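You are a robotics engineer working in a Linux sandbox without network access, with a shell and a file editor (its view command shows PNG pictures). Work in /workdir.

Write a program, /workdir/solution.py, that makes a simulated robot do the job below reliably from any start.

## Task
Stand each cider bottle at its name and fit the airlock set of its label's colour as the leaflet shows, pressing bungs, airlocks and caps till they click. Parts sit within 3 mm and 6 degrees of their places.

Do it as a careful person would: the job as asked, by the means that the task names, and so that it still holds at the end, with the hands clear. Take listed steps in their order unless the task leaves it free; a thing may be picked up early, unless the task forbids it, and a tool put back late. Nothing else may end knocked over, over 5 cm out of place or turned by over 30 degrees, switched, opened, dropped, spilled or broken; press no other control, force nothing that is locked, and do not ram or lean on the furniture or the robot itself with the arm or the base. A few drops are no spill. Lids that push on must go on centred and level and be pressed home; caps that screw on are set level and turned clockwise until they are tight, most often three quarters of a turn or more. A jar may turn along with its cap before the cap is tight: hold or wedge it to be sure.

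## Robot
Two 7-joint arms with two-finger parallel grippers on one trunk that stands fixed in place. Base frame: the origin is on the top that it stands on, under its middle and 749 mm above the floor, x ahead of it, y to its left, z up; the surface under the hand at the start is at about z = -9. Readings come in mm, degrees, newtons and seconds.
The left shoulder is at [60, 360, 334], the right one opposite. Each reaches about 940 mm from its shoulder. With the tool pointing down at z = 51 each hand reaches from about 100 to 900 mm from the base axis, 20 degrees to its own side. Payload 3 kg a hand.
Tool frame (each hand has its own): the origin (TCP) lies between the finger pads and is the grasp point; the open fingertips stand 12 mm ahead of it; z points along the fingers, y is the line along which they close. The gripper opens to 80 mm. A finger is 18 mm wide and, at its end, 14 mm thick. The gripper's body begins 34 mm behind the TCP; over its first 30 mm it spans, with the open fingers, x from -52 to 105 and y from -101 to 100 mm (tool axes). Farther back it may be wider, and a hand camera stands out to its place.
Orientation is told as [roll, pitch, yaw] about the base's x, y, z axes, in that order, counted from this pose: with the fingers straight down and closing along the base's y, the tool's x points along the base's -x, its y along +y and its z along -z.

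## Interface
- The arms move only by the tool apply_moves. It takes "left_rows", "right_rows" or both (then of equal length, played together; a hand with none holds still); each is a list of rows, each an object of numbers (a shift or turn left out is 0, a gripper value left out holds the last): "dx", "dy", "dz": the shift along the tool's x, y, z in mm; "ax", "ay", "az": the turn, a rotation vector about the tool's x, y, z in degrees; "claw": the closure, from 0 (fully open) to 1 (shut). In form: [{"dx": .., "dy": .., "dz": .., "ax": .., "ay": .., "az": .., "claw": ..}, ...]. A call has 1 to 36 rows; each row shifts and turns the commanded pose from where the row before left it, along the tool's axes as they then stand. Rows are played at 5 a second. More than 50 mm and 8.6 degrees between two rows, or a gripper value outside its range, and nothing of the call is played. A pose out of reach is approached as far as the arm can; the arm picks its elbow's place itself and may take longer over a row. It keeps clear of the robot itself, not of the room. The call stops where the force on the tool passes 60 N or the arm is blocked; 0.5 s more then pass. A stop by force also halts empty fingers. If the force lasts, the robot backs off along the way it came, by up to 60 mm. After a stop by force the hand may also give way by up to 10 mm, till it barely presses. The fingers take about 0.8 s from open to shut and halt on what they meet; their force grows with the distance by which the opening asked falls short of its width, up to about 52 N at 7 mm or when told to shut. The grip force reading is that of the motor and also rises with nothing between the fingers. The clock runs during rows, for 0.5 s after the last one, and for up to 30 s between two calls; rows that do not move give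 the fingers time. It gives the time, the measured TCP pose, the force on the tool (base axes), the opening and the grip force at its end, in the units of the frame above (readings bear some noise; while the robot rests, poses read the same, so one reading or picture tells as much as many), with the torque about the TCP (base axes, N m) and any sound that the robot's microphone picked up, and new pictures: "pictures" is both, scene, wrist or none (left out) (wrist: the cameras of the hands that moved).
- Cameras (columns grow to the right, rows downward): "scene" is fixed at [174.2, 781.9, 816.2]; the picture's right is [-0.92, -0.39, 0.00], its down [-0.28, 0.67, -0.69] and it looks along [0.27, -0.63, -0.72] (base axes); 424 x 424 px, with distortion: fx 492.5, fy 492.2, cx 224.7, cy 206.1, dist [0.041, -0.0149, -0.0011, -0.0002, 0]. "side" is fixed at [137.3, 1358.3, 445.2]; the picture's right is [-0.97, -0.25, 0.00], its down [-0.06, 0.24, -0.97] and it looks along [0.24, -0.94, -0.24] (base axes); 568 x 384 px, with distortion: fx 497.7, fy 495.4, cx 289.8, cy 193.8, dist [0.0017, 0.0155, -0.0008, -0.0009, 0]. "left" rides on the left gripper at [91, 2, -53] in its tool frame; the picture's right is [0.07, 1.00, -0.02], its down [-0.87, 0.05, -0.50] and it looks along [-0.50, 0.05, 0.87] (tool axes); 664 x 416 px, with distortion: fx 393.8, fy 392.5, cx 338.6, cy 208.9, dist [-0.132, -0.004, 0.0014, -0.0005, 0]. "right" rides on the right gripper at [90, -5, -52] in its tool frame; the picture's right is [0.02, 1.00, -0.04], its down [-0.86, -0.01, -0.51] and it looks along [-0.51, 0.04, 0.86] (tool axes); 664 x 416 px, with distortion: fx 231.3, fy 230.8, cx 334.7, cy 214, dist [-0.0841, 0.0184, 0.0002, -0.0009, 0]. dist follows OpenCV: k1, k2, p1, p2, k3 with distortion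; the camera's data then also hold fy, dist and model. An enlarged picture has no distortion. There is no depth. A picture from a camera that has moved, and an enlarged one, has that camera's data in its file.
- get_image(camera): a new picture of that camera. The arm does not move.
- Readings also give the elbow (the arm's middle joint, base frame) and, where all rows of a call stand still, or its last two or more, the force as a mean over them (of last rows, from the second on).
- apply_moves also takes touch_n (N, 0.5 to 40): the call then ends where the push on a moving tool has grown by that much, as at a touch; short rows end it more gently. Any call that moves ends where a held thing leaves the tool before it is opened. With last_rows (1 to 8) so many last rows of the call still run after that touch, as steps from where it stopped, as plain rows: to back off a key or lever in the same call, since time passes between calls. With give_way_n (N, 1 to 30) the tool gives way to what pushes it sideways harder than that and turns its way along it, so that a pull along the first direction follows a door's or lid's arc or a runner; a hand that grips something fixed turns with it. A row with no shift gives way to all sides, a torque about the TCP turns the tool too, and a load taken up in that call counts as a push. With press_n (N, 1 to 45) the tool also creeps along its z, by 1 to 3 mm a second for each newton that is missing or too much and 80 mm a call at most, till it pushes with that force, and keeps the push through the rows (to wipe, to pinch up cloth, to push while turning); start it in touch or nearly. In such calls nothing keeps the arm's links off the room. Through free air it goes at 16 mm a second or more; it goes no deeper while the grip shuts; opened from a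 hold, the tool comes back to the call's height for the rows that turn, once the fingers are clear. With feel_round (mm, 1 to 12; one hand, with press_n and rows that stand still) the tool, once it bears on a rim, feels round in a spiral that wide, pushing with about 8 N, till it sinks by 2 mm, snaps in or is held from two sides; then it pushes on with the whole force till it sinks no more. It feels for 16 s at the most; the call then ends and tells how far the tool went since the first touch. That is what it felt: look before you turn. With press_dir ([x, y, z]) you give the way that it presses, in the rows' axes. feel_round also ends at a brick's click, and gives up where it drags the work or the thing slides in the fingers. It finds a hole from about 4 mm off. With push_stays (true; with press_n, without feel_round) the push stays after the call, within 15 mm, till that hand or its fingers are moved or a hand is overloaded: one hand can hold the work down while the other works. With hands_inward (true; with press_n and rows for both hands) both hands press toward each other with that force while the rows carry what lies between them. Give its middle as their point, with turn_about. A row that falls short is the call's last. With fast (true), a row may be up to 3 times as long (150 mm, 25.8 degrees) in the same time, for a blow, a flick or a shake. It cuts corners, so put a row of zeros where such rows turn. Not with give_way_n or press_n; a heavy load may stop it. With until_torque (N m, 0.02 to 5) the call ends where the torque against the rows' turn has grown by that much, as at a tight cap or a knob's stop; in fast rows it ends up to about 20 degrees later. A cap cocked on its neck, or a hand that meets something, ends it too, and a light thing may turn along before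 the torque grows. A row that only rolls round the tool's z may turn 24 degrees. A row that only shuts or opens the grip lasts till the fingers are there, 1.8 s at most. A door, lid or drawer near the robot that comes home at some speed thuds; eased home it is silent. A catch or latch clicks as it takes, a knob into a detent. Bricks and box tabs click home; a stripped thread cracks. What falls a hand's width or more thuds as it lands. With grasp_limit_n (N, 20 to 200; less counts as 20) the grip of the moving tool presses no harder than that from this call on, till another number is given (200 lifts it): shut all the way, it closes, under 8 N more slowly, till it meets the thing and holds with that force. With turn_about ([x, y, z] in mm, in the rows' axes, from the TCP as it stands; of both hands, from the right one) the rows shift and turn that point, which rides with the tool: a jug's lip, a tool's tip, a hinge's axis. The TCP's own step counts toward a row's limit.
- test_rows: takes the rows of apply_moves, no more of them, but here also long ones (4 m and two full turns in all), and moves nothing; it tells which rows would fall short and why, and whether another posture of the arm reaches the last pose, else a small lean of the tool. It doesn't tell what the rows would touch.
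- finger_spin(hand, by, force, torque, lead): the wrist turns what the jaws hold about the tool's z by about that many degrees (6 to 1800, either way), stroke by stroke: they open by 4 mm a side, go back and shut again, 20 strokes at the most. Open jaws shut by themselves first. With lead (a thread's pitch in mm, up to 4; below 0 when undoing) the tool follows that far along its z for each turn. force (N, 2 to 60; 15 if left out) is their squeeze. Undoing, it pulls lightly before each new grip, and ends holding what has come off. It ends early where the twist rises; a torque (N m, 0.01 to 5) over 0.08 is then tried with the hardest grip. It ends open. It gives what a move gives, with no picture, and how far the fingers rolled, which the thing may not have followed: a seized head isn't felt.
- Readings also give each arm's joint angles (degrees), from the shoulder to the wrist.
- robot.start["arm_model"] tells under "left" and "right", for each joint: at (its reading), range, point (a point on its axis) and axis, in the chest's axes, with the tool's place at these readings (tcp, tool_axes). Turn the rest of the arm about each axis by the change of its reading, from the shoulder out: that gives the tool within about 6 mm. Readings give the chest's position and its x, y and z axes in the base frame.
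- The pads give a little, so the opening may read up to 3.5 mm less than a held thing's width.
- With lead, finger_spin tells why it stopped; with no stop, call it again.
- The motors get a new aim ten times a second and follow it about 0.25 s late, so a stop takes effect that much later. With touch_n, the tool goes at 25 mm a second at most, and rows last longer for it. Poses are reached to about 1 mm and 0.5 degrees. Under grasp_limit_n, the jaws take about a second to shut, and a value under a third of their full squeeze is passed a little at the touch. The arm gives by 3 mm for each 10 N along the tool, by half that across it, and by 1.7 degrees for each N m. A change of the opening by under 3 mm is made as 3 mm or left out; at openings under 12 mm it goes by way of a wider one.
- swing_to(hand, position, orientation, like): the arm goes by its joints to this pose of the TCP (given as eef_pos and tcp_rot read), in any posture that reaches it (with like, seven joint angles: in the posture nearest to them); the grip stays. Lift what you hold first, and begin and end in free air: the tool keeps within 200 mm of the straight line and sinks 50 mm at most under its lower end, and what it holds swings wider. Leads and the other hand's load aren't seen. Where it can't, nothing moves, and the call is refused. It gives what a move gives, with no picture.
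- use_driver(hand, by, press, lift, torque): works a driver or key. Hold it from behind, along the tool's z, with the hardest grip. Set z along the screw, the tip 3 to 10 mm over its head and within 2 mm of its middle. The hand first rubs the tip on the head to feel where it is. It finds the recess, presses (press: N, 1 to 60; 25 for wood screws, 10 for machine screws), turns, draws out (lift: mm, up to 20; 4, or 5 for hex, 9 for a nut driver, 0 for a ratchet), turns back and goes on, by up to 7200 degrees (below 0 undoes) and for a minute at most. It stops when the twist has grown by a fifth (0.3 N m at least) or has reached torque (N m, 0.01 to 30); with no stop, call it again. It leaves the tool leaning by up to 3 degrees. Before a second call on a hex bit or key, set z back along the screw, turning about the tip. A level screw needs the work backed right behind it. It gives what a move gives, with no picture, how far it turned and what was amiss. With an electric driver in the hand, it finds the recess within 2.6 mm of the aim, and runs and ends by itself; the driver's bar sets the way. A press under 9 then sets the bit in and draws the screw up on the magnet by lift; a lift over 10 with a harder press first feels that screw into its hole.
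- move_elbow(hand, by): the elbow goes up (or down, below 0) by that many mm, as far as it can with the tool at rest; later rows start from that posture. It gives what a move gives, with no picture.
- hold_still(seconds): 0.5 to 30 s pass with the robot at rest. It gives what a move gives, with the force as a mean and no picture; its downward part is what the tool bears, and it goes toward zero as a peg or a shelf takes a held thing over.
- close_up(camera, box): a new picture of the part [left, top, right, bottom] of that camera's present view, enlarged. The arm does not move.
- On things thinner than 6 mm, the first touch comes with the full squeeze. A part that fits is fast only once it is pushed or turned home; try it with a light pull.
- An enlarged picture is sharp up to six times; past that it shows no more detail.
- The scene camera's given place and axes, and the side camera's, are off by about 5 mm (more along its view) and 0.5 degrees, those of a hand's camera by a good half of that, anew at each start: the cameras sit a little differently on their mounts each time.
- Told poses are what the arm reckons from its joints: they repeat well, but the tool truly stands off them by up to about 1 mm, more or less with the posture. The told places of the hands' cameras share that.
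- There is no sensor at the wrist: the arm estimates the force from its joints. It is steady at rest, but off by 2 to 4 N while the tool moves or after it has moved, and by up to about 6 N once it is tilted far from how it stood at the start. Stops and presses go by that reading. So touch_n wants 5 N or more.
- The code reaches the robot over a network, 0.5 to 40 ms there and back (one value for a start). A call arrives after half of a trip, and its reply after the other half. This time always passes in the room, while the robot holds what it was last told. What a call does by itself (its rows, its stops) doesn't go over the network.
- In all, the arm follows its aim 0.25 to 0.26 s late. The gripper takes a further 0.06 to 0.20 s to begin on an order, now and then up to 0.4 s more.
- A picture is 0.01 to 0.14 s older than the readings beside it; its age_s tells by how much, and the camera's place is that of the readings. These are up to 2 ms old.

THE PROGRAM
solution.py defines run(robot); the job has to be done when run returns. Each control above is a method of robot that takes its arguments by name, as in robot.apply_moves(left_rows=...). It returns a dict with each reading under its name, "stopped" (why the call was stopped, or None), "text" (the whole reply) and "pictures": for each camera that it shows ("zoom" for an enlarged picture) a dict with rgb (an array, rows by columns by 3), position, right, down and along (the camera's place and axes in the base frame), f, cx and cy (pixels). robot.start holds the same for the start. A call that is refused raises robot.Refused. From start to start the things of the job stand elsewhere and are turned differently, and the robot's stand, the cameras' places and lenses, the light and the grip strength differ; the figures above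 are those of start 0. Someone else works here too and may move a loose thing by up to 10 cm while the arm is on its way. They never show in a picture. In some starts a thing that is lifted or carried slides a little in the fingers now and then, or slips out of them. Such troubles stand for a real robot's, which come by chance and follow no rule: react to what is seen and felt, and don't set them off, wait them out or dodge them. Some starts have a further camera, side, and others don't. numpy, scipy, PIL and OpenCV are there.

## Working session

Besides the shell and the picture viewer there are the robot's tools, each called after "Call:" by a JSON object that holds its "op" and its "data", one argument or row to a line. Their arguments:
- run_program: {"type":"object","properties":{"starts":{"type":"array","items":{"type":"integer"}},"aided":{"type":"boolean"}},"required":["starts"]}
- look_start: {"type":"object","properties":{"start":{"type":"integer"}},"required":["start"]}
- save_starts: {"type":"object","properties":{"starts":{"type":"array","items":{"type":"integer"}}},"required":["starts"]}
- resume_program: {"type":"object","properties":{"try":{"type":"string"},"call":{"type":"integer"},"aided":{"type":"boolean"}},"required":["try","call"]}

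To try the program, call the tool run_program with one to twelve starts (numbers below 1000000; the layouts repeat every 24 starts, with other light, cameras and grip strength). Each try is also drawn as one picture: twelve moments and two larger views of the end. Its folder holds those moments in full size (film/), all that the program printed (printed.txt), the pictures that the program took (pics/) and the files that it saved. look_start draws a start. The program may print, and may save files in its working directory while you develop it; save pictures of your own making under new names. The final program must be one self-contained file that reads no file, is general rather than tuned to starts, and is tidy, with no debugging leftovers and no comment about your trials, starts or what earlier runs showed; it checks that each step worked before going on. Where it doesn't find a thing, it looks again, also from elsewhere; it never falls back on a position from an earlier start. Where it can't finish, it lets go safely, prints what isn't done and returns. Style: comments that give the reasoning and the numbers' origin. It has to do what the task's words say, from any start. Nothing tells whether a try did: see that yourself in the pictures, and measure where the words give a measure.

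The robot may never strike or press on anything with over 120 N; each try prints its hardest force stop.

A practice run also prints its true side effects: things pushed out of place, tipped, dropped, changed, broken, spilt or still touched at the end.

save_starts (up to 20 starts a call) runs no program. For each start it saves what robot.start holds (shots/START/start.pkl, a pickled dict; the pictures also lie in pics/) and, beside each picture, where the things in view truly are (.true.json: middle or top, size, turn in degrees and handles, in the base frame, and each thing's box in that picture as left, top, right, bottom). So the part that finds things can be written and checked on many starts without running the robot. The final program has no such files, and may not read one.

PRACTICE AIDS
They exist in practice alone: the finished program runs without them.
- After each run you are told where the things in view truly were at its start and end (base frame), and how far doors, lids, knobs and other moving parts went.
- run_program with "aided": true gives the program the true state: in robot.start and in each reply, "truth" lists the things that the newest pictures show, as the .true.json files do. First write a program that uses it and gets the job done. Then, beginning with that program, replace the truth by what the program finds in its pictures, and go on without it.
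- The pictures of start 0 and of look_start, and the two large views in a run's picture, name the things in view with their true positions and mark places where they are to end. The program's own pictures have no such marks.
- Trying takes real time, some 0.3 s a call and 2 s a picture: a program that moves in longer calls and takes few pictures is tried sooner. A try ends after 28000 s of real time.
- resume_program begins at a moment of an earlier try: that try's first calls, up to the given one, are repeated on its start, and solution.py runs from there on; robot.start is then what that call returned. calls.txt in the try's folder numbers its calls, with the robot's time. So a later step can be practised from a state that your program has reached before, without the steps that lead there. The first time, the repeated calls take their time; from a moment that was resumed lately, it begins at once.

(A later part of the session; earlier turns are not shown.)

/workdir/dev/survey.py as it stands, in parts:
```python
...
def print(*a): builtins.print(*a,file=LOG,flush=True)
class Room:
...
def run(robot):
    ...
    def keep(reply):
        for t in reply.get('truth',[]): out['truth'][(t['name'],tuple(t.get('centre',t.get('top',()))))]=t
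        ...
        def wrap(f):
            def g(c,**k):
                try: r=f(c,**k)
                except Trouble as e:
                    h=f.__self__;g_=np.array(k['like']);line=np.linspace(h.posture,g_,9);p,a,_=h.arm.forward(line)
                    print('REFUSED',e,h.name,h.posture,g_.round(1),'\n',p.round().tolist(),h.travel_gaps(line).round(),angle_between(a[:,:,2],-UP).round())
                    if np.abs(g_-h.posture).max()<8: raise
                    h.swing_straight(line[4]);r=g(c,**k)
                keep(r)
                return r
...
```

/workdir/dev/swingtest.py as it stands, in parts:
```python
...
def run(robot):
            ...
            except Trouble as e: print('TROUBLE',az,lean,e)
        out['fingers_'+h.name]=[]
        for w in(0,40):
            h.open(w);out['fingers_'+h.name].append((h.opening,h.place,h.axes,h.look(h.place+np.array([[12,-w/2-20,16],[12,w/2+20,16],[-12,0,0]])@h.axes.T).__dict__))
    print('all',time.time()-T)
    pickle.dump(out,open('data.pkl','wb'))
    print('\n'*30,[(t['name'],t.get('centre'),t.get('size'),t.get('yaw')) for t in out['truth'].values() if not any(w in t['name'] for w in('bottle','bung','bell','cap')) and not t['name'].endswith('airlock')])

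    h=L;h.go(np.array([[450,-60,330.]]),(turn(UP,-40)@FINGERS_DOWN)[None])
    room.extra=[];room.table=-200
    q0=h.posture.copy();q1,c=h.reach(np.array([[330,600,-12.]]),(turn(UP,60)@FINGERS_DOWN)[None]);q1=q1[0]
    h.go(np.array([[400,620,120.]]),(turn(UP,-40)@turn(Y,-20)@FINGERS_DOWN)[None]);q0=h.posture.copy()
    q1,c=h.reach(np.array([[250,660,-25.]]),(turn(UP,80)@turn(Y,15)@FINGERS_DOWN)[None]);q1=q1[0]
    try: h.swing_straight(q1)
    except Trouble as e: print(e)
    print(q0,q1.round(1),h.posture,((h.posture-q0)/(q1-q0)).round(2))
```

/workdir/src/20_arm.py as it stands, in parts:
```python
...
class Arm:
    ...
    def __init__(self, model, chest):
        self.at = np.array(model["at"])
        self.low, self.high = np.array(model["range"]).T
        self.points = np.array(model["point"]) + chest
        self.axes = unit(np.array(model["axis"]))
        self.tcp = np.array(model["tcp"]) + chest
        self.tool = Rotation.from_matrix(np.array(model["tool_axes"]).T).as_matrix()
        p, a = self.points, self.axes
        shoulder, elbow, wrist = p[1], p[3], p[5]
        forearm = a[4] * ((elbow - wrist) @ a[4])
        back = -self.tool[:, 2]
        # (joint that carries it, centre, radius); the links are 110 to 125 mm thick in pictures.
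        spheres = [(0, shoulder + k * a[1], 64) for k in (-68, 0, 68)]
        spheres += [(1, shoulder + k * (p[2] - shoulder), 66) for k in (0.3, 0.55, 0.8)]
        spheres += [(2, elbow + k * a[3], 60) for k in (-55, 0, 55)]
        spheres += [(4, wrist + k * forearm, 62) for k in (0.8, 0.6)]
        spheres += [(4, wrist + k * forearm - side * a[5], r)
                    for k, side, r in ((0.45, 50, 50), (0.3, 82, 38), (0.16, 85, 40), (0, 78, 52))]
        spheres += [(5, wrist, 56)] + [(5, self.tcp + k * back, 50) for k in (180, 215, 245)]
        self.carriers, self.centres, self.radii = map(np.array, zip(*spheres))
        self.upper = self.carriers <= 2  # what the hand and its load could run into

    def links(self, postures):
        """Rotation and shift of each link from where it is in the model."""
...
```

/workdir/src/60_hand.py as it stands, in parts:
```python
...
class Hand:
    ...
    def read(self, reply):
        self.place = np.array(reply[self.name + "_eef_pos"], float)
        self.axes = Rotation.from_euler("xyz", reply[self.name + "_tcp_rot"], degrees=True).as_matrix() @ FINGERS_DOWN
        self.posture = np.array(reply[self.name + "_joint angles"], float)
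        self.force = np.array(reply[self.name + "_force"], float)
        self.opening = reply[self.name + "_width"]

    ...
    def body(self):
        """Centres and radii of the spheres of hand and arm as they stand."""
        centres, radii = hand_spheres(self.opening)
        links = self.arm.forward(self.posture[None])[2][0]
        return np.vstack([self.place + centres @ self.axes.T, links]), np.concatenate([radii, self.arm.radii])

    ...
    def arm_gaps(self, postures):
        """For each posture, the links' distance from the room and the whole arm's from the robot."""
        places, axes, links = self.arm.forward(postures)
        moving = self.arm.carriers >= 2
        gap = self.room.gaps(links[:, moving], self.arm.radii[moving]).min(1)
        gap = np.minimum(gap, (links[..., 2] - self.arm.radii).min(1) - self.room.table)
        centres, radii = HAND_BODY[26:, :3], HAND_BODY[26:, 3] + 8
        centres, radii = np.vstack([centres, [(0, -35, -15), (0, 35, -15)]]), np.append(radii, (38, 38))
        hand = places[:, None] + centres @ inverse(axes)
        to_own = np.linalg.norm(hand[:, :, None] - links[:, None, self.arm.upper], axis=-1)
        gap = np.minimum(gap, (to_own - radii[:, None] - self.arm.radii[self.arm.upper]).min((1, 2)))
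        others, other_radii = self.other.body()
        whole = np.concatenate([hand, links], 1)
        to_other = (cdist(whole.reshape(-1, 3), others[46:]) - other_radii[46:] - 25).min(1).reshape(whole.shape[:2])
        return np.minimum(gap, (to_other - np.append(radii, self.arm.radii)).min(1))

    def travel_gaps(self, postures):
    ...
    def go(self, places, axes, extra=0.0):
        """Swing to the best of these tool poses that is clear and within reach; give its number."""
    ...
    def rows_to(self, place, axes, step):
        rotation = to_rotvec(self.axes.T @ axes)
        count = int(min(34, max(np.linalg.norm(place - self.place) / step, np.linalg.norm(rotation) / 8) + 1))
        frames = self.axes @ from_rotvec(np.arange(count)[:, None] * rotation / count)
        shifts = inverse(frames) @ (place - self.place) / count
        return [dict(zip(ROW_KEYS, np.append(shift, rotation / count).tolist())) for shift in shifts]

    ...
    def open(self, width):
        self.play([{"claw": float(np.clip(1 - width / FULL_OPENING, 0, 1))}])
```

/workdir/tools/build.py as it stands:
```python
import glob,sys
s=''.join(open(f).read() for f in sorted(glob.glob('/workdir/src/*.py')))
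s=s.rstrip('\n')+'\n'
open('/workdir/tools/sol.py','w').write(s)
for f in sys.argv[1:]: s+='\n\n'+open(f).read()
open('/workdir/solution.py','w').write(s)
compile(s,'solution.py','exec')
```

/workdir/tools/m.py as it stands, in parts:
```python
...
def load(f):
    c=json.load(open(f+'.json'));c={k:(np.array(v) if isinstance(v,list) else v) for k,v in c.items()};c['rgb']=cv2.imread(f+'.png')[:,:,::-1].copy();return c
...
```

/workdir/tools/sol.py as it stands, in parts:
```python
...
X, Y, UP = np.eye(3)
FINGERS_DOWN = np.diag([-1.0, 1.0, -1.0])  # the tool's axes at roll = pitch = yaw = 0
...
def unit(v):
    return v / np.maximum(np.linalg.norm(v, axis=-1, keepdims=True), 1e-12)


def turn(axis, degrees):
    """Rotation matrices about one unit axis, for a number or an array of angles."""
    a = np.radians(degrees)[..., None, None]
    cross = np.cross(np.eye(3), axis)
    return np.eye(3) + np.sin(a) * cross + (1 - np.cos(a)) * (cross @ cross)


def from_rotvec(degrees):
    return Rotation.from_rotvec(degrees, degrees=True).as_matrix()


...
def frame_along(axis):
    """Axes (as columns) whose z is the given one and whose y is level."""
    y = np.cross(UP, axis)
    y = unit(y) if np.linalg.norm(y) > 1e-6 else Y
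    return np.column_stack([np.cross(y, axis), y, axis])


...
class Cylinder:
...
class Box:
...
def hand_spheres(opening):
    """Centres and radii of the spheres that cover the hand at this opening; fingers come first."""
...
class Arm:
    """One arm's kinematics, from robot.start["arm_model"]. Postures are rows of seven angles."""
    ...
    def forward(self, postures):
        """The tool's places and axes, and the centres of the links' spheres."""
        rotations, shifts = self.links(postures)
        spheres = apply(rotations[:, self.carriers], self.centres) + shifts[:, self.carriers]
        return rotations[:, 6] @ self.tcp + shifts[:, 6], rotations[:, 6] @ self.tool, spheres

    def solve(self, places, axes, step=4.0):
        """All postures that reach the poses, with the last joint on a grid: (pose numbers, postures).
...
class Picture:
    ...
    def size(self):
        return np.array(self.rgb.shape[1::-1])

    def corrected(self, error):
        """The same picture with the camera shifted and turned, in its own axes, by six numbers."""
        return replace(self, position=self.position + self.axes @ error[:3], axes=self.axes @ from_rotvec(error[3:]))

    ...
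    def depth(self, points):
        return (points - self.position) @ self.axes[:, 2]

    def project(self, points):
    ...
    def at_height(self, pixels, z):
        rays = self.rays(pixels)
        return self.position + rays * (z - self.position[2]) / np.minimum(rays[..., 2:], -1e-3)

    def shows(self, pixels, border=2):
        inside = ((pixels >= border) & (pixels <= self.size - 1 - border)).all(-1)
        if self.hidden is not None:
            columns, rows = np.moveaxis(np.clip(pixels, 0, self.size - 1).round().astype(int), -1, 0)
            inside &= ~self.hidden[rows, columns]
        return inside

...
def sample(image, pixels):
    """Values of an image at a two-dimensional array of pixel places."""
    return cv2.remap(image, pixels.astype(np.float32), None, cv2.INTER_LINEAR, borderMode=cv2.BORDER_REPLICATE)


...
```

```bash
cd /workdir; python3 - <<'E'
import re
s=open('dev/survey.py').read()
a=s.index("                    print('REFUSED'");b=s.index("                keep(r)\n",a)
s=s[:a]+"""                    print('REFUSED',h.name,h.posture,g_.round(1),p[-1].round(),h.other.posture,robot.test_rows(**{h.name+'_rows':h.rows_to(p[-1],a[-1],40)})['text'][:200])
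                    raise
"""+s[b:]
open('dev/survey.py','w').write(s)
t=open('dev/swingtest.py').read()
open('dev/swingtest.py','w').write(s+t[t.index("\n    h=L;h.go("):])
s=open('src/60_hand.py').read()
s=s.replace("""        to_own = np.linalg.norm(hand[:, :, None] - links[:, None, self.arm.upper], axis=-1)
        gap = np.minimum(gap, (to_own - radii[:, None] - self.arm.radii[self.arm.upper]).min((1, 2)))
        others, other_radii = self.other.body()
        whole = np.concatenate([hand, links], 1)
        to_other = (cdist(whole.reshape(-1, 3), others[46:]) - other_radii[46:] - 25).min(1).reshape(whole.shape[:2])
        return np.minimum(gap, (to_other - np.append(radii, self.arm.radii)).min(1))
""","""        whole, radii = np.concatenate([links, hand], 1), np.append(self.arm.radii, radii)
        upper, lower = slice(0, 5), slice(12, None)  # shoulder and upper arm; wrist and hand
        to_own = np.linalg.norm(whole[:, lower, None] - whole[:, None, upper], axis=-1)
        gap = np.minimum(gap, (to_own - radii[lower, None] - radii[upper]).min((1, 2)))
        others, other_radii = self.other.body()
        to_other = (cdist(whole.reshape(-1, 3), others[46:]) - other_radii[46:] - 25).min(1).reshape(whole.shape[:2])
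        return np.minimum(gap, (to_other - radii).min(1))
""")
open('src/60_hand.py','w').write(s)
s=open('src/20_arm.py').read()
s=s.replace("        self.upper = self.carriers <= 2  # what the hand and its load could run into\n","")
open('src/20_arm.py','w').write(s)
E
python3 tools/build.py dev/swingtest.py
```

```text
(no output)
```

Call:
{"op": "run_program", "data": {
  "starts": [0,1,2],
  "aided": true
}}

```text
start 0: the program ran to its end; ended at 143 s after 119 calls; force stops 1, the hardest at 75 N; side effects: none; picture: runs/008_start0/film.png
truly, at the start (base frame, mm): bottle caddy middle [336.0, 257.0, 7.0], turned -106.0 degrees; apple cider bottle middle [408.0, 469.0, 65.0], turned 79.0 degrees; airlock bell middle [467.0, 183.0, 8.0], turned 66.0 degrees; pear cider bottle middle [507.0, 369.0, 65.0], turned 163.0 degrees; airlock bell middle [315.0, -4.0, 8.0], turned 6.0 degrees; cherry cider bottle middle [513.0, 473.0, 65.0], turned 155.0 degrees; airlock bell middle [462.0, -268.0, 8.0], turned 161.0 degrees; green bung middle [341.0, 48.0, 4.0], turned 72.0 degrees; green airlock middle [336.0, -245.0, 7.0], turned -36.0 degrees; green airlock cap middle [160.0, -167.0, -3.0], turned 158.0 degrees; yellow bung middle [161.0, 100.0, 4.0], turned 27.0 degrees; yellow airlock middle [479.0, -20.0, 7.0], turned -22.0 degrees; yellow airlock cap middle [261.0, 60.0, -3.0], turned 117.0 degrees; red bung middle [394.0, 45.0, 4.0], turned -124.0 degrees; red airlock middle [494.0, -166.0, 7.0], turned 88.0 degrees; red airlock cap middle [334.0, -314.0, -3.0], turned -109.0 degrees
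truly, at the end (base frame, mm): bottle caddy middle [336.0, 257.0, 7.0], turned -106.0 degrees; apple cider bottle middle [408.0, 469.0, 65.0], turned 79.0 degrees; airlock bell middle [467.0, 183.0, 8.0], turned 66.0 degrees; pear cider bottle middle [507.0, 369.0, 65.0], turned 163.0 degrees; airlock bell middle [315.0, -4.0, 8.0], turned 6.0 degrees; cherry cider bottle middle [513.0, 473.0, 65.0], turned 155.0 degrees; airlock bell middle [462.0, -268.0, 8.0], turned 161.0 degrees; green bung middle [341.0, 48.0, 4.0], turned 72.0 degrees; green airlock middle [336.0, -245.0, 7.0], turned -36.0 degrees; green airlock cap middle [160.0, -167.0, -3.0], turned 158.0 degrees; yellow bung middle [161.0, 100.0, 4.0], turned 27.0 degrees; yellow airlock middle [479.0, -20.0, 7.0], turned -22.0 degrees; yellow airlock cap middle [261.0, 60.0, -3.0], turned 117.0 degrees; red bung middle [394.0, 45.0, 4.0], turned -124.0 degrees; red airlock middle [494.0, -166.0, 7.0], turned 88.0 degrees

start 1: the program ran to its end; ended at 147 s after 128 calls; force stops 1, the hardest at 82 N; side effects: none; picture: runs/008_start1/film.png
truly, at the start (base frame, mm): bottle caddy middle [232.0, 139.0, 15.0], turned -96.0 degrees; apple cider bottle middle [328.0, 431.0, 73.0], turned -54.0 degrees; airlock bell middle [495.0, 67.0, 16.0], turned 104.0 degrees; pear cider bottle middle [526.0, 333.0, 73.0], turned -71.0 degrees; airlock bell middle [178.0, -122.0, 16.0], turned -101.0 degrees; cherry cider bottle middle [254.0, 475.0, 73.0], turned 75.0 degrees; airlock bell middle [219.0, -225.0, 16.0], turned -117.0 degrees; green bung middle [347.0, -98.0, 12.0], turned -111.0 degrees; green airlock middle [473.0, -321.0, 15.0], turned -158.0 degrees; green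 airlock cap middle [342.0, -220.0, 5.0], turned -68.0 degrees; yellow bung middle [340.0, 93.0, 12.0], turned 158.0 degrees; yellow airlock middle [483.0, -132.0, 15.0], turned 70.0 degrees; yellow airlock cap middle [286.0, -367.0, 5.0], turned -120.0 degrees; red bung middle [454.0, 16.0, 12.0], turned -130.0 degrees; red airlock middle [519.0, -238.0, 15.0], turned -45.0 degrees; red airlock cap middle [138.0, -215.0, 5.0], turned -146.0 degrees
truly, at the end (base frame, mm): bottle caddy middle [232.0, 139.0, 15.0], turned -96.0 degrees; apple cider bottle middle [328.0, 431.0, 73.0], turned -54.0 degrees; airlock bell middle [495.0, 67.0, 16.0], turned 104.0 degrees; pear cider bottle middle [526.0, 333.0, 73.0], turned -71.0 degrees; airlock bell middle [178.0, -122.0, 16.0], turned -101.0 degrees; cherry cider bottle middle [254.0, 475.0, 73.0], turned 75.0 degrees; airlock bell middle [219.0, -225.0, 16.0], turned -117.0 degrees; green bung middle [347.0, -98.0, 12.0], turned -111.0 degrees; green airlock middle [473.0, -321.0, 15.0], turned -158.0 degrees; green airlock cap middle [342.0, -220.0, 5.0], turned -68.0 degrees; yellow bung middle [340.0, 93.0, 12.0], turned 158.0 degrees; yellow airlock middle [483.0, -132.0, 15.0], turned 70.0 degrees; yellow airlock cap middle [286.0, -367.0, 5.0], turned -120.0 degrees; red bung middle [454.0, 16.0, 12.0], turned -130.0 degrees; red airlock middle [519.0, -238.0, 15.0], turned -45.0 degrees; red airlock cap middle [138.0, -215.0, 5.0], turned -146.0 degrees

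start 2: the program ran to its end; ended at 149 s after 125 calls; force stops 1, the hardest at 79 N; side effects: none; picture: runs/008_start2/film.png
truly, at the start (base frame, mm): bottle caddy middle [196.0, 151.0, 14.0], turned -174.0 degrees; apple cider bottle middle [227.0, 301.0, 72.0], turned 97.0 degrees; airlock bell middle [550.0, 267.0, 15.0], turned -164.0 degrees; pear cider bottle middle [350.0, 423.0, 72.0], turned -104.0 degrees; airlock bell middle [389.0, 35.0, 15.0], turned -81.0 degrees; cherry cider bottle middle [400.0, 211.0, 72.0], turned -99.0 degrees; airlock bell middle [567.0, -93.0, 15.0], turned -81.0 degrees; green bung middle [364.0, -121.0, 11.0], turned -56.0 degrees; green airlock middle [325.0, -430.0, 15.0], turned 24.0 degrees; green airlock cap middle [300.0, -200.0, 5.0], turned 103.0 degrees; yellow bung middle [242.0, -127.0, 11.0], turned 115.0 degrees; yellow airlock middle [443.0, -67.0, 15.0], turned -22.0 degrees; yellow airlock cap middle [236.0, -309.0, 5.0], turned -95.0 degrees; red bung middle [221.0, -197.0, 11.0], turned -107.0 degrees; red airlock middle [370.0, -235.0, 15.0], turned 36.0 degrees; red airlock cap middle [91.0, -228.0, 5.0], turned -160.0 degrees
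truly, at the end (base frame, mm): bottle caddy middle [196.0, 151.0, 14.0], turned -174.0 degrees; apple cider bottle middle [227.0, 301.0, 72.0], turned 97.0 degrees; airlock bell middle [550.0, 267.0, 15.0], turned -164.0 degrees; pear cider bottle middle [350.0, 423.0, 72.0], turned -104.0 degrees; airlock bell middle [389.0, 35.0, 15.0], turned -81.0 degrees; cherry cider bottle middle [400.0, 211.0, 72.0], turned -99.0 degrees; airlock bell middle [567.0, -93.0, 15.0], turned -81.0 degrees; green bung middle [364.0, -121.0, 11.0], turned -56.0 degrees; green airlock middle [325.0, -430.0, 15.0], turned 24.0 degrees; green airlock cap middle [300.0, -200.0, 5.0], turned 103.0 degrees; yellow bung middle [242.0, -127.0, 11.0], turned 115.0 degrees; yellow airlock middle [443.0, -67.0, 15.0], turned -22.0 degrees; yellow airlock cap middle [236.0, -309.0, 5.0], turned -95.0 degrees; red bung middle [221.0, -197.0, 11.0], turned -107.0 degrees; red airlock middle [370.0, -235.0, 15.0], turned 36.0 degrees; red airlock cap middle [91.0, -228.0, 5.0], turned -160.0 degrees
```

```bash
cd /workdir; for d in $(ls -d runs/* | tail -3); do echo $d; head -20 $d/log.txt | cut -c1-400; done
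```

```text
runs/008_start0
survey 50.649298667907715
REFUSED right [ 57.2  40.8   6.1  84.6  -0.6  61.  -88.1] [  62.5   43.6    8.1   80.5  -12.9   61.1 -165. ] [335. 299. 150.] [-49.9 -25.6  -8.2 128.   -3.8  77.5   3.4] every row is in reach
TROUBLE 180 35 swing_to was refused: it found no way there; nothing moved
TROUBLE 270 35 no such pose is clear and within reach
TROUBLE 270 35 no such pose is clear and within reach
all 104.80783915519714














runs/008_start1
survey 47.25386834144592
all 110.54617738723755


















runs/008_start2
survey 52.76567792892456
REFUSED right [ 58.2   9.9  12.9 135.9   6.6  39.3 -24.3] [ 61.3  40.4  13.3  87.   -9.5  87.1 -65. ] [249. 191. 140.] [-49.6 -25.7  -8.7 128.   -3.8  77.4   3.3] every row is in reach
TROUBLE 180 35 swing_to was refused: it found no way there; nothing moved
TROUBLE 270 35 no such pose is clear and within reach
TROUBLE 270 35 no such pose is clear and within reach
all 110.18424892425537
```

```bash
cd /workdir; for d in $(ls -d runs/* | tail -3); do tail -2 $d/log.txt | cut -c1-400; done; cat > /tmp/a.py <<'E'
import sys,pickle,time;sys.path.insert(0,'tools')
from sol import *
np.set_printoptions(precision=1,suppress=True,linewidth=200)
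d=pickle.load(open('shots/0/start.pkl','rb'))
A={h:Arm(d['arm_model'][h],np.array(d['chest position'])) for h in('left','right')}
ql=np.array([[-49.9,-25.6,-8.2,128,-3.8,77.5,3.4]])
_,_,sl=A['left'].forward(ql)
for q in([62.5,43.6,8.1,80.5,-12.9,61.1,-165],[60.1,43.3,10.1,81.1,-13,61.1,-154.7],[61.3,40.4,13.3,87,-9.5,87.1,-65]):
    p,a,s=A['right'].forward(np.array([q]));c,r=hand_spheres(0);c=np.vstack([p[0]+c@a[0].T,s[0]]);r=np.r_[r,A['right'].radii]
    D=cdist(c,sl[0])-r[:,None]-A['left'].radii;i,j=np.unravel_index(D.argmin(),D.shape);print(D.min(),i,j,c[i],sl[0][j],Rotation.from_matrix(a[0]@FINGERS_DOWN).as_euler('xyz',degrees=True))
E
python3 /tmp/a.py
```

```text
the arm's swing ended early: stopped (left hand): the force on the tool passed its limit at 75 N (the readings are from after the stop); the commanded pose is now the measured one
[ -20.6    5.2  -18.6  149.6   46.7   30.  -121.2] [-55.3  27.6  -1.  149.   21.   18.3   3. ] [-48.8  22.7  -4.3 149.   20.3  19.4  -4.7] [0.81 0.78 0.81 1.08 1.03 0.91 0.94]
the arm's swing ended early: stopped (left hand): the force on the tool passed its limit at 82 N (the readings are from after the stop); the commanded pose is now the measured one
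[ -21.5    5.3  -17.8  149.7   47.    29.8 -121.2] [-55.2  27.5  -1.1 149.   21.1  18.3   3. ] [-47.2  21.3  -4.8 148.9  21.5  20.2 -12. ] [0.76 0.72 0.78 1.22 0.98 0.84 0.88]
the arm's swing ended early: stopped (left hand): the force on the tool passed its limit at 79 N (the readings are from after the stop); the commanded pose is now the measured one
[ -17.9    5.3  -21.3  149.7   47.3   30.  -121.4] [-55.1  27.5  -1.  149.1  21.1  18.3   3. ] [-47.1  21.2  -4.9 149.1  21.4  19.9 -12.3] [0.78 0.72 0.81 0.97 0.99 0.87 0.88]
85.54818468919117 77 0 [299.2 235.6 362.3] [112.2 316.1 334.2] [   6.3   -3.4 -119.9]
96.5140931627854 77 0 [308.6 229.8 363.6] [112.2 316.1 334.2] [   5.6   -2.7 -130.9]
53.08421605312586 79 0 [278.3 305.1 320.2] [112.2 316.1 334.2] [ 31.1  12.5 145.9]
```

```bash
cd /workdir; mkdir -p data; for s in 0 1 2; do cp runs/008_start$s/data.pkl data/s$s.pkl; done; cat > /tmp/st.py <<'E'
import sys,pickle,time;sys.path.insert(0,'tools')
from sol import *
def stereo(a,b):
    base=b.position-a.position;B=np.linalg.norm(base);right=base/B
    down=unit(np.cross(a.axes[:,2],right));axes=np.column_stack([right,down,np.cross(right,down)])
    f=240;ND=112
    u,v=np.meshgrid(np.arange(-260-ND,260),np.arange(-330,330))
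    rays=np.stack([u,v,np.full(u.shape,f)],-1)@axes.T
    ims=[];oks=[]
    for p in(a,b):
        px=p.project(p.position+rays);oks.append(p.shows(px));ims.append(sample(cv2.GaussianBlur(p.rgb,(0,0),0.7),px)*oks[-1][...,None].astype(np.uint8))
    m=cv2.StereoSGBM_create(8,ND,5,P1=8*3*25,P2=32*3*25,disp12MaxDiff=1,uniquenessRatio=15,speckleWindowSize=150,speckleRange=1,mode=cv2.STEREO_SGBM_MODE_HH)
    d=m.compute(*ims)/16
    ok=(d>9)&(cv2.erode(oks[0].astype(np.uint8),np.ones((9,9)))>0)
    r,c=np.nonzero(ok);k=cv2.erode(oks[1].astype(np.uint8),np.ones((9,9)))[r,(c-d[r,c]).round().astype(int)]>0;r,c=r[k],c[k]
    return a.position+rays[r,c]*(B/d[r,c])[:,None]
def hmap(P,cell=5):
    H=np.full((1100//cell,1700//cell),-99.)
    i=((1000-P[:,0])/cell).astype(int);j=((850-P[:,1])/cell).astype(int);k=(i>=0)&(i<H.shape[0])&(j>=0)&(j<H.shape[1])&(P[:,2]>-60)
    np.maximum.at(H,(i[k],j[k]),P[k,2]);im=cv2.applyColorMap(np.clip((H+30)/330*255,0,255).astype(np.uint8),cv2.COLORMAP_TURBO);im[H<-90]=0;return im
if __name__=='__main__':
  out=[]
  for s in map(int,sys.argv[1:]):
    D=pickle.load(open(f'data/s{s}.pkl','rb'));t=time.time()
    Ps=[stereo(Picture(**a),Picture(**b)) for h,a,b in D['survey']];print(time.time()-t,[np.median(P[np.abs(P[:,2])<40,2]).round(1) for P in Ps])
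    out.append(cv2.resize(hmap(np.vstack(Ps)),None,fx=1.6,fy=1.6,interpolation=0))
  D=pickle.load(open(f'data/s0.pkl','rb'))
  ims=[cv2.resize((a['rgb']*(1-0.5*a['hidden'][...,None]*np.array([0,1,0]))).astype(np.uint8)[:,:,::-1],(408,256)) for h,a,b in D['survey']]
  cv2.imwrite('view/a.png',np.vstack([np.hstack(out),np.hstack(ims[:4]),np.hstack(ims[4:])]))
E
python3 /tmp/st.py 0 1 2
```

```text
2.5106301307678223 [np.float64(-9.6), np.float64(-9.9), np.float64(-12.7), np.float64(-8.9), np.float64(-0.1), np.float64(-7.3), np.float64(-8.7), np.float64(-3.9)]
2.17929744720459 [np.float64(4.7), np.float64(3.9), np.float64(7.3), np.float64(5.1), np.float64(-4.9), np.float64(-1.2), np.float64(-0.1), np.float64(-0.4)]
2.161746025085449 [np.float64(1.6), np.float64(3.1), np.float64(-4.4), np.float64(0.1), np.float64(-3.7), np.float64(3.6), np.float64(5.7), np.float64(3.5)]
```

View /workdir/view/a.png

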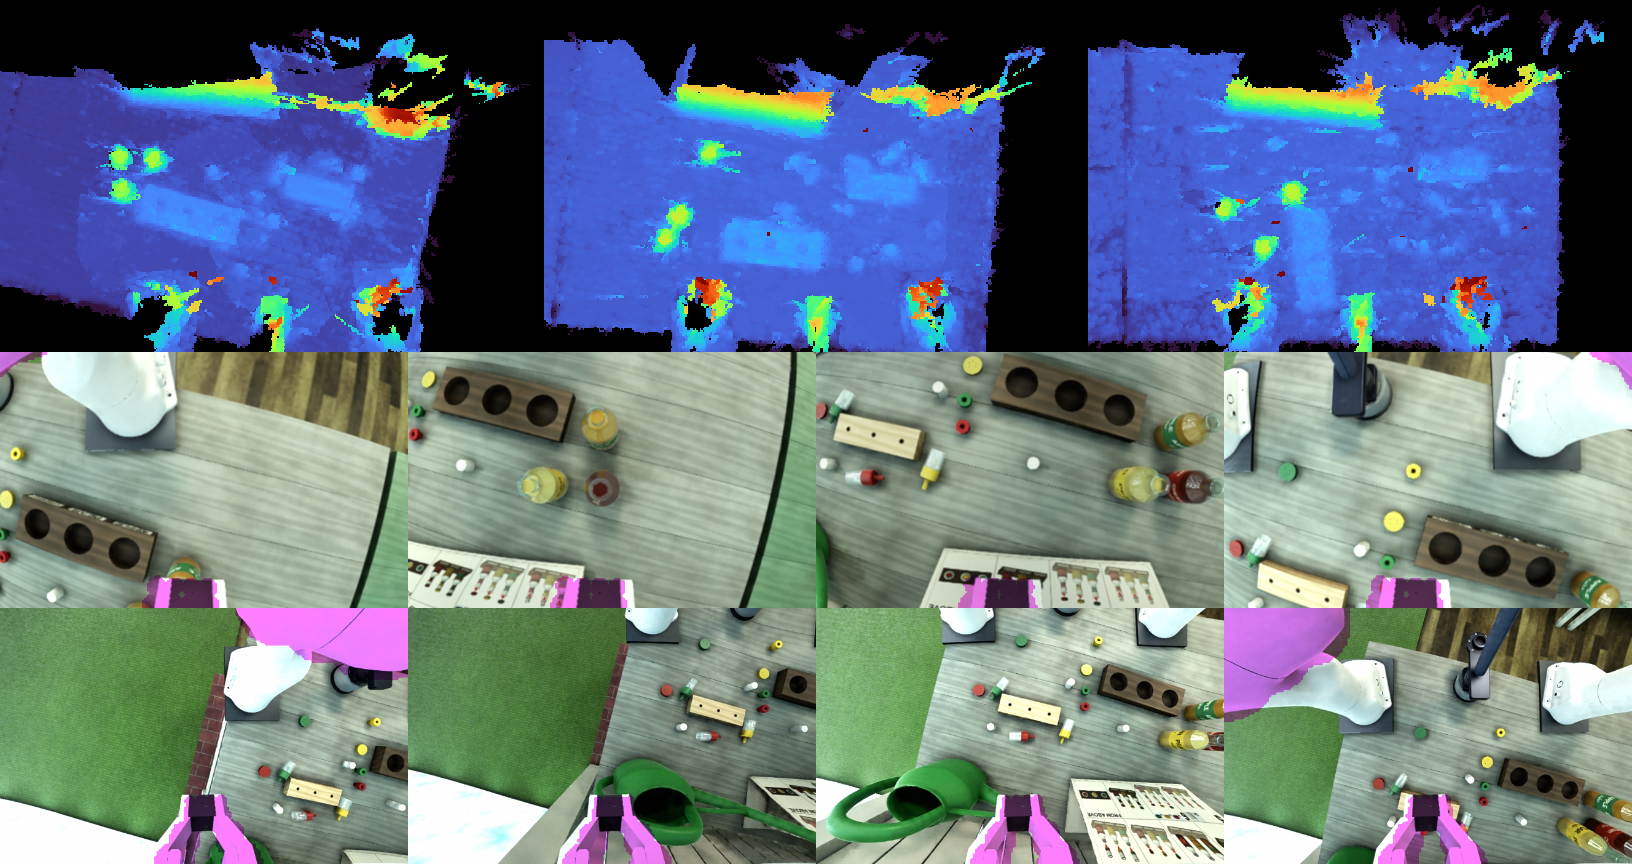

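```bash
cd /workdir; cat > src/35_things.py <<'E'

# ---------------------------------------------------------------------------------------------
# The things of the job
# ---------------------------------------------------------------------------------------------

# Sizes were measured in enlarged pictures and are those that go with a caddy 300 mm long. The whole
# kit is larger or smaller by one factor, which is found from the caddy.
# Outlines of the turned parts: (radius, height) from the foot's rim to the top's rim.
PROFILES = {
    "bottle": np.array([(27, 0), (30.8, 5), (30.8, 100), (27, 110), (13, 125), (13, 150)]),
    "bung": np.array([(7.3, 0), (9.2, 14), (13.2, 14.01), (13.2, 25), (12.2, 26)]),
    "airlock": np.array([(2.6, 0), (4.2, 4.6), (4.2, 20), (13, 20.01), (16.3, 23), (16.3, 45.3), (16.1, 45.31),
                         (16.1, 84)]),
    "bell": np.array([(11.4, 0), (11.4, 33), (10.4, 34)]),
    "cap": np.array([(19.8, 0), (19.8, 11), (18.8, 12)]),
}
PAINTED = {"bottle": 100, "bung": 26, "airlock": 45.3, "bell": 34, "cap": 12}  # clear above this height


@dataclass(eq=False)
class Part:
    kind: str
    colour: str
    foot: np.ndarray  # the middle of its lower end
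    axis: np.ndarray
    scale: float
    fitted: bool = False

    def __str__(self):
        return f"{self.colour} {self.kind}"

    @property
    def length(self):
        return PROFILES[self.kind][-1, 1] * self.scale

    @property
    def radius(self):
        return PROFILES[self.kind][:, 0].max() * self.scale

    @property
    def middle(self):
        return self.foot + self.axis * self.length / 2

    @property
    def top(self):
        return self.foot + self.axis * self.length

    def radius_at(self, height):
        radii, heights = PROFILES[self.kind].T * self.scale
        return np.interp(height, heights, radii, left=0, right=0)

    def carried(self, place, axes):
        """The same part, so far told in a frame that has this place and these axes."""
        return replace(self, foot=place + axes @ self.foot, axis=axes @ self.axis)

    def seen_from(self, place, axes):
        return self.carried(-axes.T @ place, axes.T)

    def solids(self):
        """A stack of cylinders that holds the part."""
        radii, heights = PROFILES[self.kind].T * self.scale
        steps = {"bottle": (0, 4, 5), "bung": (0, 1, 4), "airlock": (0, 2, 7)}.get(self.kind, (0, 2))
        return [Cylinder(self.foot + self.axis * heights[a], self.axis, radii[a:b + 1].max(), heights[b] - heights[a])
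                for a, b in zip(steps, steps[1:])]

    def spheres(self):
        """Small spheres just under the part's surface."""
        heights = np.linspace(2, self.length - 2, int(self.length / 18) + 2)
        ring = turn(self.axis, np.arange(0, 360, 60)) @ frame_along(self.axis)[:, 0]
        centres = self.foot + heights[:, None, None] * self.axis + (self.radius_at(heights) - 2)[:, None, None] * ring
        return centres.reshape(-1, 3), np.full(centres.size // 3, 3.0)

    def surroundings(self, margin):
        """Corners of a box round the part, to aim a close-up by."""
        signs = np.array([(x, y, z) for x in (-1, 1) for y in (-1, 1) for z in (-1, 1)])
        half = np.array([self.radius, self.radius, self.length / 2]) + margin
        return self.middle + (signs * half) @ frame_along(self.axis).T

    def take_along(self, other, points):
        """Where points of this part get to when it is moved to the other one's place."""
        rotation = Rotation.from_rotvec(np.cross(self.axis, other.axis)).as_matrix()
        return other.foot + (points - self.foot) @ rotation.T * other.scale / self.scale

    def outline(self, eye, painted=False):
        """Points on the part's silhouette as seen from the eye, and its outward normals there."""
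        profile = PROFILES[self.kind]
        profile = (profile[profile[:, 1] <= PAINTED[self.kind]] if painted else profile) * self.scale
        frame = frame_along(self.axis)
        eye = (eye - self.foot) @ frame
        spacing = self.radius / 10
        sides = np.diff(np.vstack([(0, 0), profile, (0, profile[-1, 1])]), axis=0)
        normals = unit(sides[:, ::-1] * (1, -1))

        def revolve(radial, height, angle):
            return np.column_stack(np.broadcast_arrays(radial * np.cos(angle), radial * np.sin(angle), height))

        points, tangents, outward = [], [], []
        for i, (radius, height) in enumerate(profile):
            # A rim is on the silhouette where just one of its two faces looks at the eye.
            angle = np.linspace(0, 2 * np.pi, int(2 * np.pi * radius / spacing) + 1, endpoint=False)
            rim, below, above = (revolve(*v, angle) for v in ((radius, height), normals[i], normals[i + 1]))
            on = (np.sum(below * (eye - rim), -1) > 0) != (np.sum(above * (eye - rim), -1) > 0)
            on &= sides[i, 0] * sides[i + 1, 1] > sides[i, 1] * sides[i + 1, 0]
            points += [rim[on]]
            tangents += [revolve(1, 0, angle[on] + np.pi / 2)]
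            outward += [(below + above)[on]]
            # A cone is on it along the two lines where the view grazes it.
            across, up = normals[i + 1]
            cosine = (across * radius + up * (height - eye[2])) / max(across * np.hypot(*eye[:2]), 1e-9)
            count = int(np.linalg.norm(sides[i + 1]) / spacing)
            if abs(cosine) < 1 and count:
                line = profile[i] + (np.arange(count)[:, None] + 0.5) / count * sides[i + 1]
                for angle in np.arctan2(eye[1], eye[0]) + np.array([-1, 1]) * np.arccos(cosine):
                    points += [revolve(*line.T, angle)]
                    tangents += [revolve(*sides[i + 1], np.full(count, angle))]
                    outward += [revolve(across, up, np.full(count, angle))]
        points, tangents, outward = map(np.vstack, (points, tangents, outward))
        sight = unit(eye - points)
        normals = unit(np.cross(tangents, sight))
        normals *= np.sign(np.sum(normals * outward, -1))[:, None]
        # Keep those whose line of sight, moved out a little, misses the rest of the part.
        ray = (points + 0.5 * normals)[:, None] + np.linspace(-3, 3, 61)[:, None] * self.radius * sight[:, None]
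        free = (np.hypot(ray[..., 0], ray[..., 1]) >= np.interp(ray[..., 2], *profile.T[::-1], left=0, right=0)).all(1)
        return self.foot + points[free] @ frame.T, normals[free] @ frame.T


CADDY_SIZE = np.array([300.0, 100.0, 32.0])
RACK_SIZE = np.array([176.0, 56.0, 30.0])  # the wooden holder that airlocks may stand in
WELL_PITCH, WELL_RADIUS = 100.0, 32.0


@dataclass(eq=False)
class Block:
    """The caddy or the airlocks' rack."""
    size: np.ndarray
    top: np.ndarray  # the middle of its upper face
    yaw: float
    scale: float

    @property
    def axes(self):
        return turn(UP, self.yaw)

    def at(self, local):
        return self.top + np.asarray(local, float) @ self.axes.T * self.scale

    def solids(self):
        return [Box(self.at((0, 0, -self.size[2] / 2)), self.axes, self.size * self.scale / 2)]

    def take_along(self, other, points):
        return other.at((points - self.top) @ self.axes / self.scale)

    def outline(self, eye):
        """Points and normals on the upper face's edges that stand against the table, and on the wells' rims."""
        points, normals = [np.zeros((0, 3))], [np.zeros((0, 3))]
        for normal in (X, -X, Y, -Y):
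            middle, along = normal * self.size / 2, np.cross(UP, normal) * self.size / 2
            if (eye - self.at(middle)) @ self.axes @ normal < 0:
                line = middle + np.linspace(-0.92, 0.92, int(np.linalg.norm(along) / 2))[:, None] * along
                points += [line]
                normals += [np.tile(normal, (len(line), 1))]
        if self.size is CADDY_SIZE:
            ring = turn(UP, np.arange(0, 360, 8)) @ X
            points += [well * WELL_PITCH * X + WELL_RADIUS * ring for well in (-1, 0, 1)]
            normals += [ring] * 3
        points, normals = self.at(np.vstack(points)), np.vstack(normals) @ self.axes.T
        return points, unit(np.cross(np.cross(UP, normals), eye - points))

E
cat > src/40_fit.py <<'E'

# ---------------------------------------------------------------------------------------------
# Measuring: fitting outlines to the edges in pictures
# ---------------------------------------------------------------------------------------------

# Brightness counts for less than colour, since shadows and the table's grain change only the former.
EDGE_CHANNELS = np.array([(0.25, 0.25, 0.25), (1, -1, 0), (0.5, 0.5, -1)], np.float32)


def find_edges(picture, points, normals, reach):
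    """Look up to reach mm across an outline for the picture's edge.

    Gives the outline's points that are in view, the edges' pixels, the outline's normals in the
    picture (scaled to mm per pixel) and how distinct each edge is, from 0 to 1.
    """
    pixels = picture.project(points)
    ahead = picture.project(points + 0.1 * np.cross(normals, unit(points - picture.position))) - pixels
    across = unit(ahead[:, ::-1] * (1, -1))
    density = np.abs(np.sum((picture.project(points + 0.1 * normals) - pixels) * across, -1)) / 0.1
    span = np.maximum(reach * density, 2.5)[:, None]
    seen = picture.shows(pixels + span * across) & picture.shows(pixels - span * across) & (picture.depth(points) > 20)
    points, pixels, across, density, span = points[seen], pixels[seen], across[seen], density[seen], span[seen]
    if not seen.any():
        return points, pixels, across, density
    steps = np.linspace(-1.15, 1.15, 47)
    lines = pixels[:, None] + (span * steps)[..., None] * across[:, None]
    aside = (across[:, ::-1] * (1, -1) * np.maximum(0.2 * density, 0.7)[:, None])[:, None]
    values = np.mean([sample(picture.rgb, lines + k * aside) for k in (-2, -1, 0, 1, 2)], 0) @ EDGE_CHANNELS.T
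    blur = max(0.7 / (0.05 * np.median(span)), 1.0)  # 0.7 pixels, in steps along the line
    slope = np.linalg.norm(ndimage.gaussian_filter1d(values, blur, axis=1, order=1, mode="nearest"), axis=-1) * blur
    peak = (slope[:, 1:-1] >= slope[:, :-2]) & (slope[:, 1:-1] >= slope[:, 2:])
    best = 1 + np.argmax(peak * np.sqrt(slope[:, 1:-1]) * np.exp(-0.6 * steps[1:-1] ** 2), 1)
    before, at, after = (slope[np.arange(len(best)), best + k] for k in (-1, 0, 1))
    offset = steps[best] + 0.05 * np.clip((after - before) / np.maximum(4 * at - 2 * before - 2 * after, 1e-6), -1, 1)
    distinct = peak.any(1) * at ** 2 / (at ** 2 + 3.0 ** 2)  # grain alone gives slopes of about 1
    return points, pixels + offset[:, None] * span * across, across / density[:, None], distinct


def fit_edges(scene, spread, reaches, start=None):
    """Find the numbers for which outlines lie on the pictures' edges.

    scene(numbers) gives pairs of picture and thing; spread is how far from zero each number is
    expected to be. Gives the numbers and the share of the visible outlines that lies on edges.
    """
    spread = np.asarray(spread, float)
    numbers = np.zeros(len(spread)) if start is None else np.array(start, float)
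    agreement = 0.0
    for reach in reaches:
        pairs = scene(numbers)
        edges = [find_edges(picture, *thing.outline(picture.position), reach) for picture, thing in pairs]

        def misses(values):
            return np.concatenate([np.sum((picture.project(old.take_along(new, points)) - pixels) * normals, -1)
                                   for (_, old), (picture, new), (points, pixels, normals, _)
                                   in zip(pairs, scene(values), edges)])

        miss = misses(numbers)
        if len(miss) < 12:
            return numbers, 0.0
        jacobian = np.column_stack([(misses(numbers + 0.01 * step) - miss) / 0.01 for step in np.diag(spread)])
        distinct = np.concatenate([edge[3] for edge in edges])
        pixel = np.concatenate([np.linalg.norm(edge[2], axis=1) for edge in edges])
        tolerance = np.maximum(reach / 4, 0.5 * pixel)
        change = np.zeros(len(spread))
        for widening in (3, 2, 1.4, 1, 1):  # edges that belong to something else drop out step by step
            left = miss + jacobian @ change
            weight = distinct / (1 + (left / (widening * tolerance)) ** 2) ** 2 / (0.2 ** 2 + pixel ** 2)
            change = -np.linalg.solve(jacobian.T @ (weight[:, None] * jacobian) + np.eye(len(spread)),
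                                      jacobian.T @ (weight * miss) + numbers / spread)
        numbers = numbers + change * spread
        agreement = np.mean((np.abs(miss + jacobian @ change) < np.maximum(0.3, pixel)) & (distinct > 0.2))
    return numbers, agreement


def calibrate(caddy, views):
    """Fit the caddy's place and size and both cameras' errors to views of it: (hand number, picture).

    The spreads are the stated errors of a hand's camera; each view may also be off by the
    few tenths of a millimetre by which the told pose changes with the posture.
    """
    def scene(numbers):
        block = replace(caddy, top=caddy.top + numbers[:3], yaw=caddy.yaw + numbers[3], scale=caddy.scale + numbers[4])
        cameras, shifts = numbers[5:17].reshape(2, 6), numbers[17:].reshape(-1, 3)
        return [(picture.corrected(cameras[hand]).carried(shift, np.eye(3)), block)
                for (hand, picture), shift in zip(views, shifts)]

    spread = [20, 20, 10, 5, 0.05] + 2 * [3, 3, 4, 0.3, 0.3, 0.3] + 3 * len(views) * [0.15]
    numbers, agreement = fit_edges(scene, spread, (12, 8, 5, 3, 2, 1.5))
    return scene(numbers)[0][1], numbers[5:17].reshape(2, 6), agreement

E
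python3 tools/build.py; cat > /tmp/a.py <<'E'
import sys,pickle,time;sys.path.insert(0,'tools')
import sol
from sol import *
np.set_printoptions(precision=2,suppress=True,linewidth=200)
ims=[]
for s in(0,1,2):
    D=pickle.load(open(f'data/s{s}.pkl','rb'));C=[t for t in D['truth'].values() if 'caddy' in t['name']][0]
    c=Block(CADDY_SIZE,np.array(C['centre'])+(4,-3,20),C['yaw']+1.5,0.97)
    V=[(int(h=='right'),Picture(**p)) for h,p in D['calib']]
    t=time.time();b,e,ag=calibrate(c,V);print(s,len(V),round(time.time()-t,1),C['centre'],C['size'],C['foot_top_z'],b.top,round(b.yaw,2),round(b.scale*300,2),round(ag,2),e.ravel())
    # residual by edge type
    res={'end':[],'side':[],'well':[],'wellx':[]}
    for h,p in V:
        p=p.corrected(e[h]);P,N=b.outline(p.position);pts,px,n,d=find_edges(p,P,N,2)
        W=p.at_height(px,b.top[2]);l=(W-b.top)@b.axes/b.scale;l0=(pts-b.top)@b.axes/b.scale
        k=np.abs(np.abs(l0[:,0])-150)<.01;res['end']+=list(np.abs(l[k,0]));k2=np.abs(np.abs(l0[:,1])-50)<.01;res['side']+=list(np.abs(l[k2,1]))
        k=~k&~k2;w=np.round(l0[k,0]/100)*100;res['well']+=list(np.hypot(l[k,0]-w,l[k,1]));m=(np.abs(l0[k,1])<16)&(w!=0);res['wellx']+=list((np.abs(l[k,0])-np.abs(l0[k,0]))[m])
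    print({k:(np.mean(v).round(2),np.std(v).round(2)) for k,v in res.items()})
    for hi,h in enumerate(('left','right')):
        w,pl,ax,p=D['fingers_'+h][1];p=Picture(**p).corrected(e[hi]);im=p.rgb[:,:,::-1].copy()
        for sy in(-1,1):
            for y in(w/2,w/2+14):
                q=p.project(pl+np.array([(8.8,sy*y,-5),(8.8,sy*y,12),(-8.8,sy*y,12),(-8.8,sy*y,-5)])@ax.T);cv2.polylines(im,[(q*16).astype(np.int32)],True,(0,255,0),1,16,4)
        ims.append(im[130:400])
cv2.imwrite('view/a.png',np.vstack([np.hstack(ims[i:i+2]) for i in(0,2,4)]))
E
python3 /tmp/a.py
```

```text
0 15 1.1 [336.0, 257.0, 7.0] [297.0, 99.0, 32.0] [-9.0, 23.0] [335.33 257.23  22.68] -105.25 296.99 0.96 [-3.86 -1.21 -1.04 -0.19  0.07 -0.18  2.73  2.61  0.91 -0.06  0.23 -0.1 ]
{'end': (np.float64(149.99), np.float64(0.32)), 'side': (np.float64(49.95), np.float64(0.57)), 'well': (np.float64(32.34), np.float64(0.47)), 'wellx': (np.float64(-0.05), np.float64(0.44))}
1 18 1.4 [232.0, 139.0, 15.0] [294.0, 98.0, 31.0] [-1.0, 30.0] [232.73 138.42  29.87] -96.12 294.43 0.98 [-1.25 -0.98  2.3  -0.27  0.28 -0.01 -2.42 -0.6  -2.97 -0.09  0.28  0.11]
{'end': (np.float64(150.0), np.float64(0.44)), 'side': (np.float64(49.91), np.float64(0.35)), 'well': (np.float64(32.22), np.float64(0.4)), 'wellx': (np.float64(0.04), np.float64(0.43))}
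2 15 1.1 [196.0, 151.0, 14.0] [292.0, 97.0, 31.0] [-1.0, 30.0] [196.65 151.31  29.74] -174.52 293.04 0.99 [ 2.54 -1.68 -2.51 -0.21 -0.31  0.25 -1.44 -3.07  1.27 -0.08  0.09  0.15]
{'end': (np.float64(149.92), np.float64(0.45)), 'side': (np.float64(49.95), np.float64(0.41)), 'well': (np.float64(32.31), np.float64(0.37)), 'wellx': (np.float64(-0.07), np.float64(0.46))}
```

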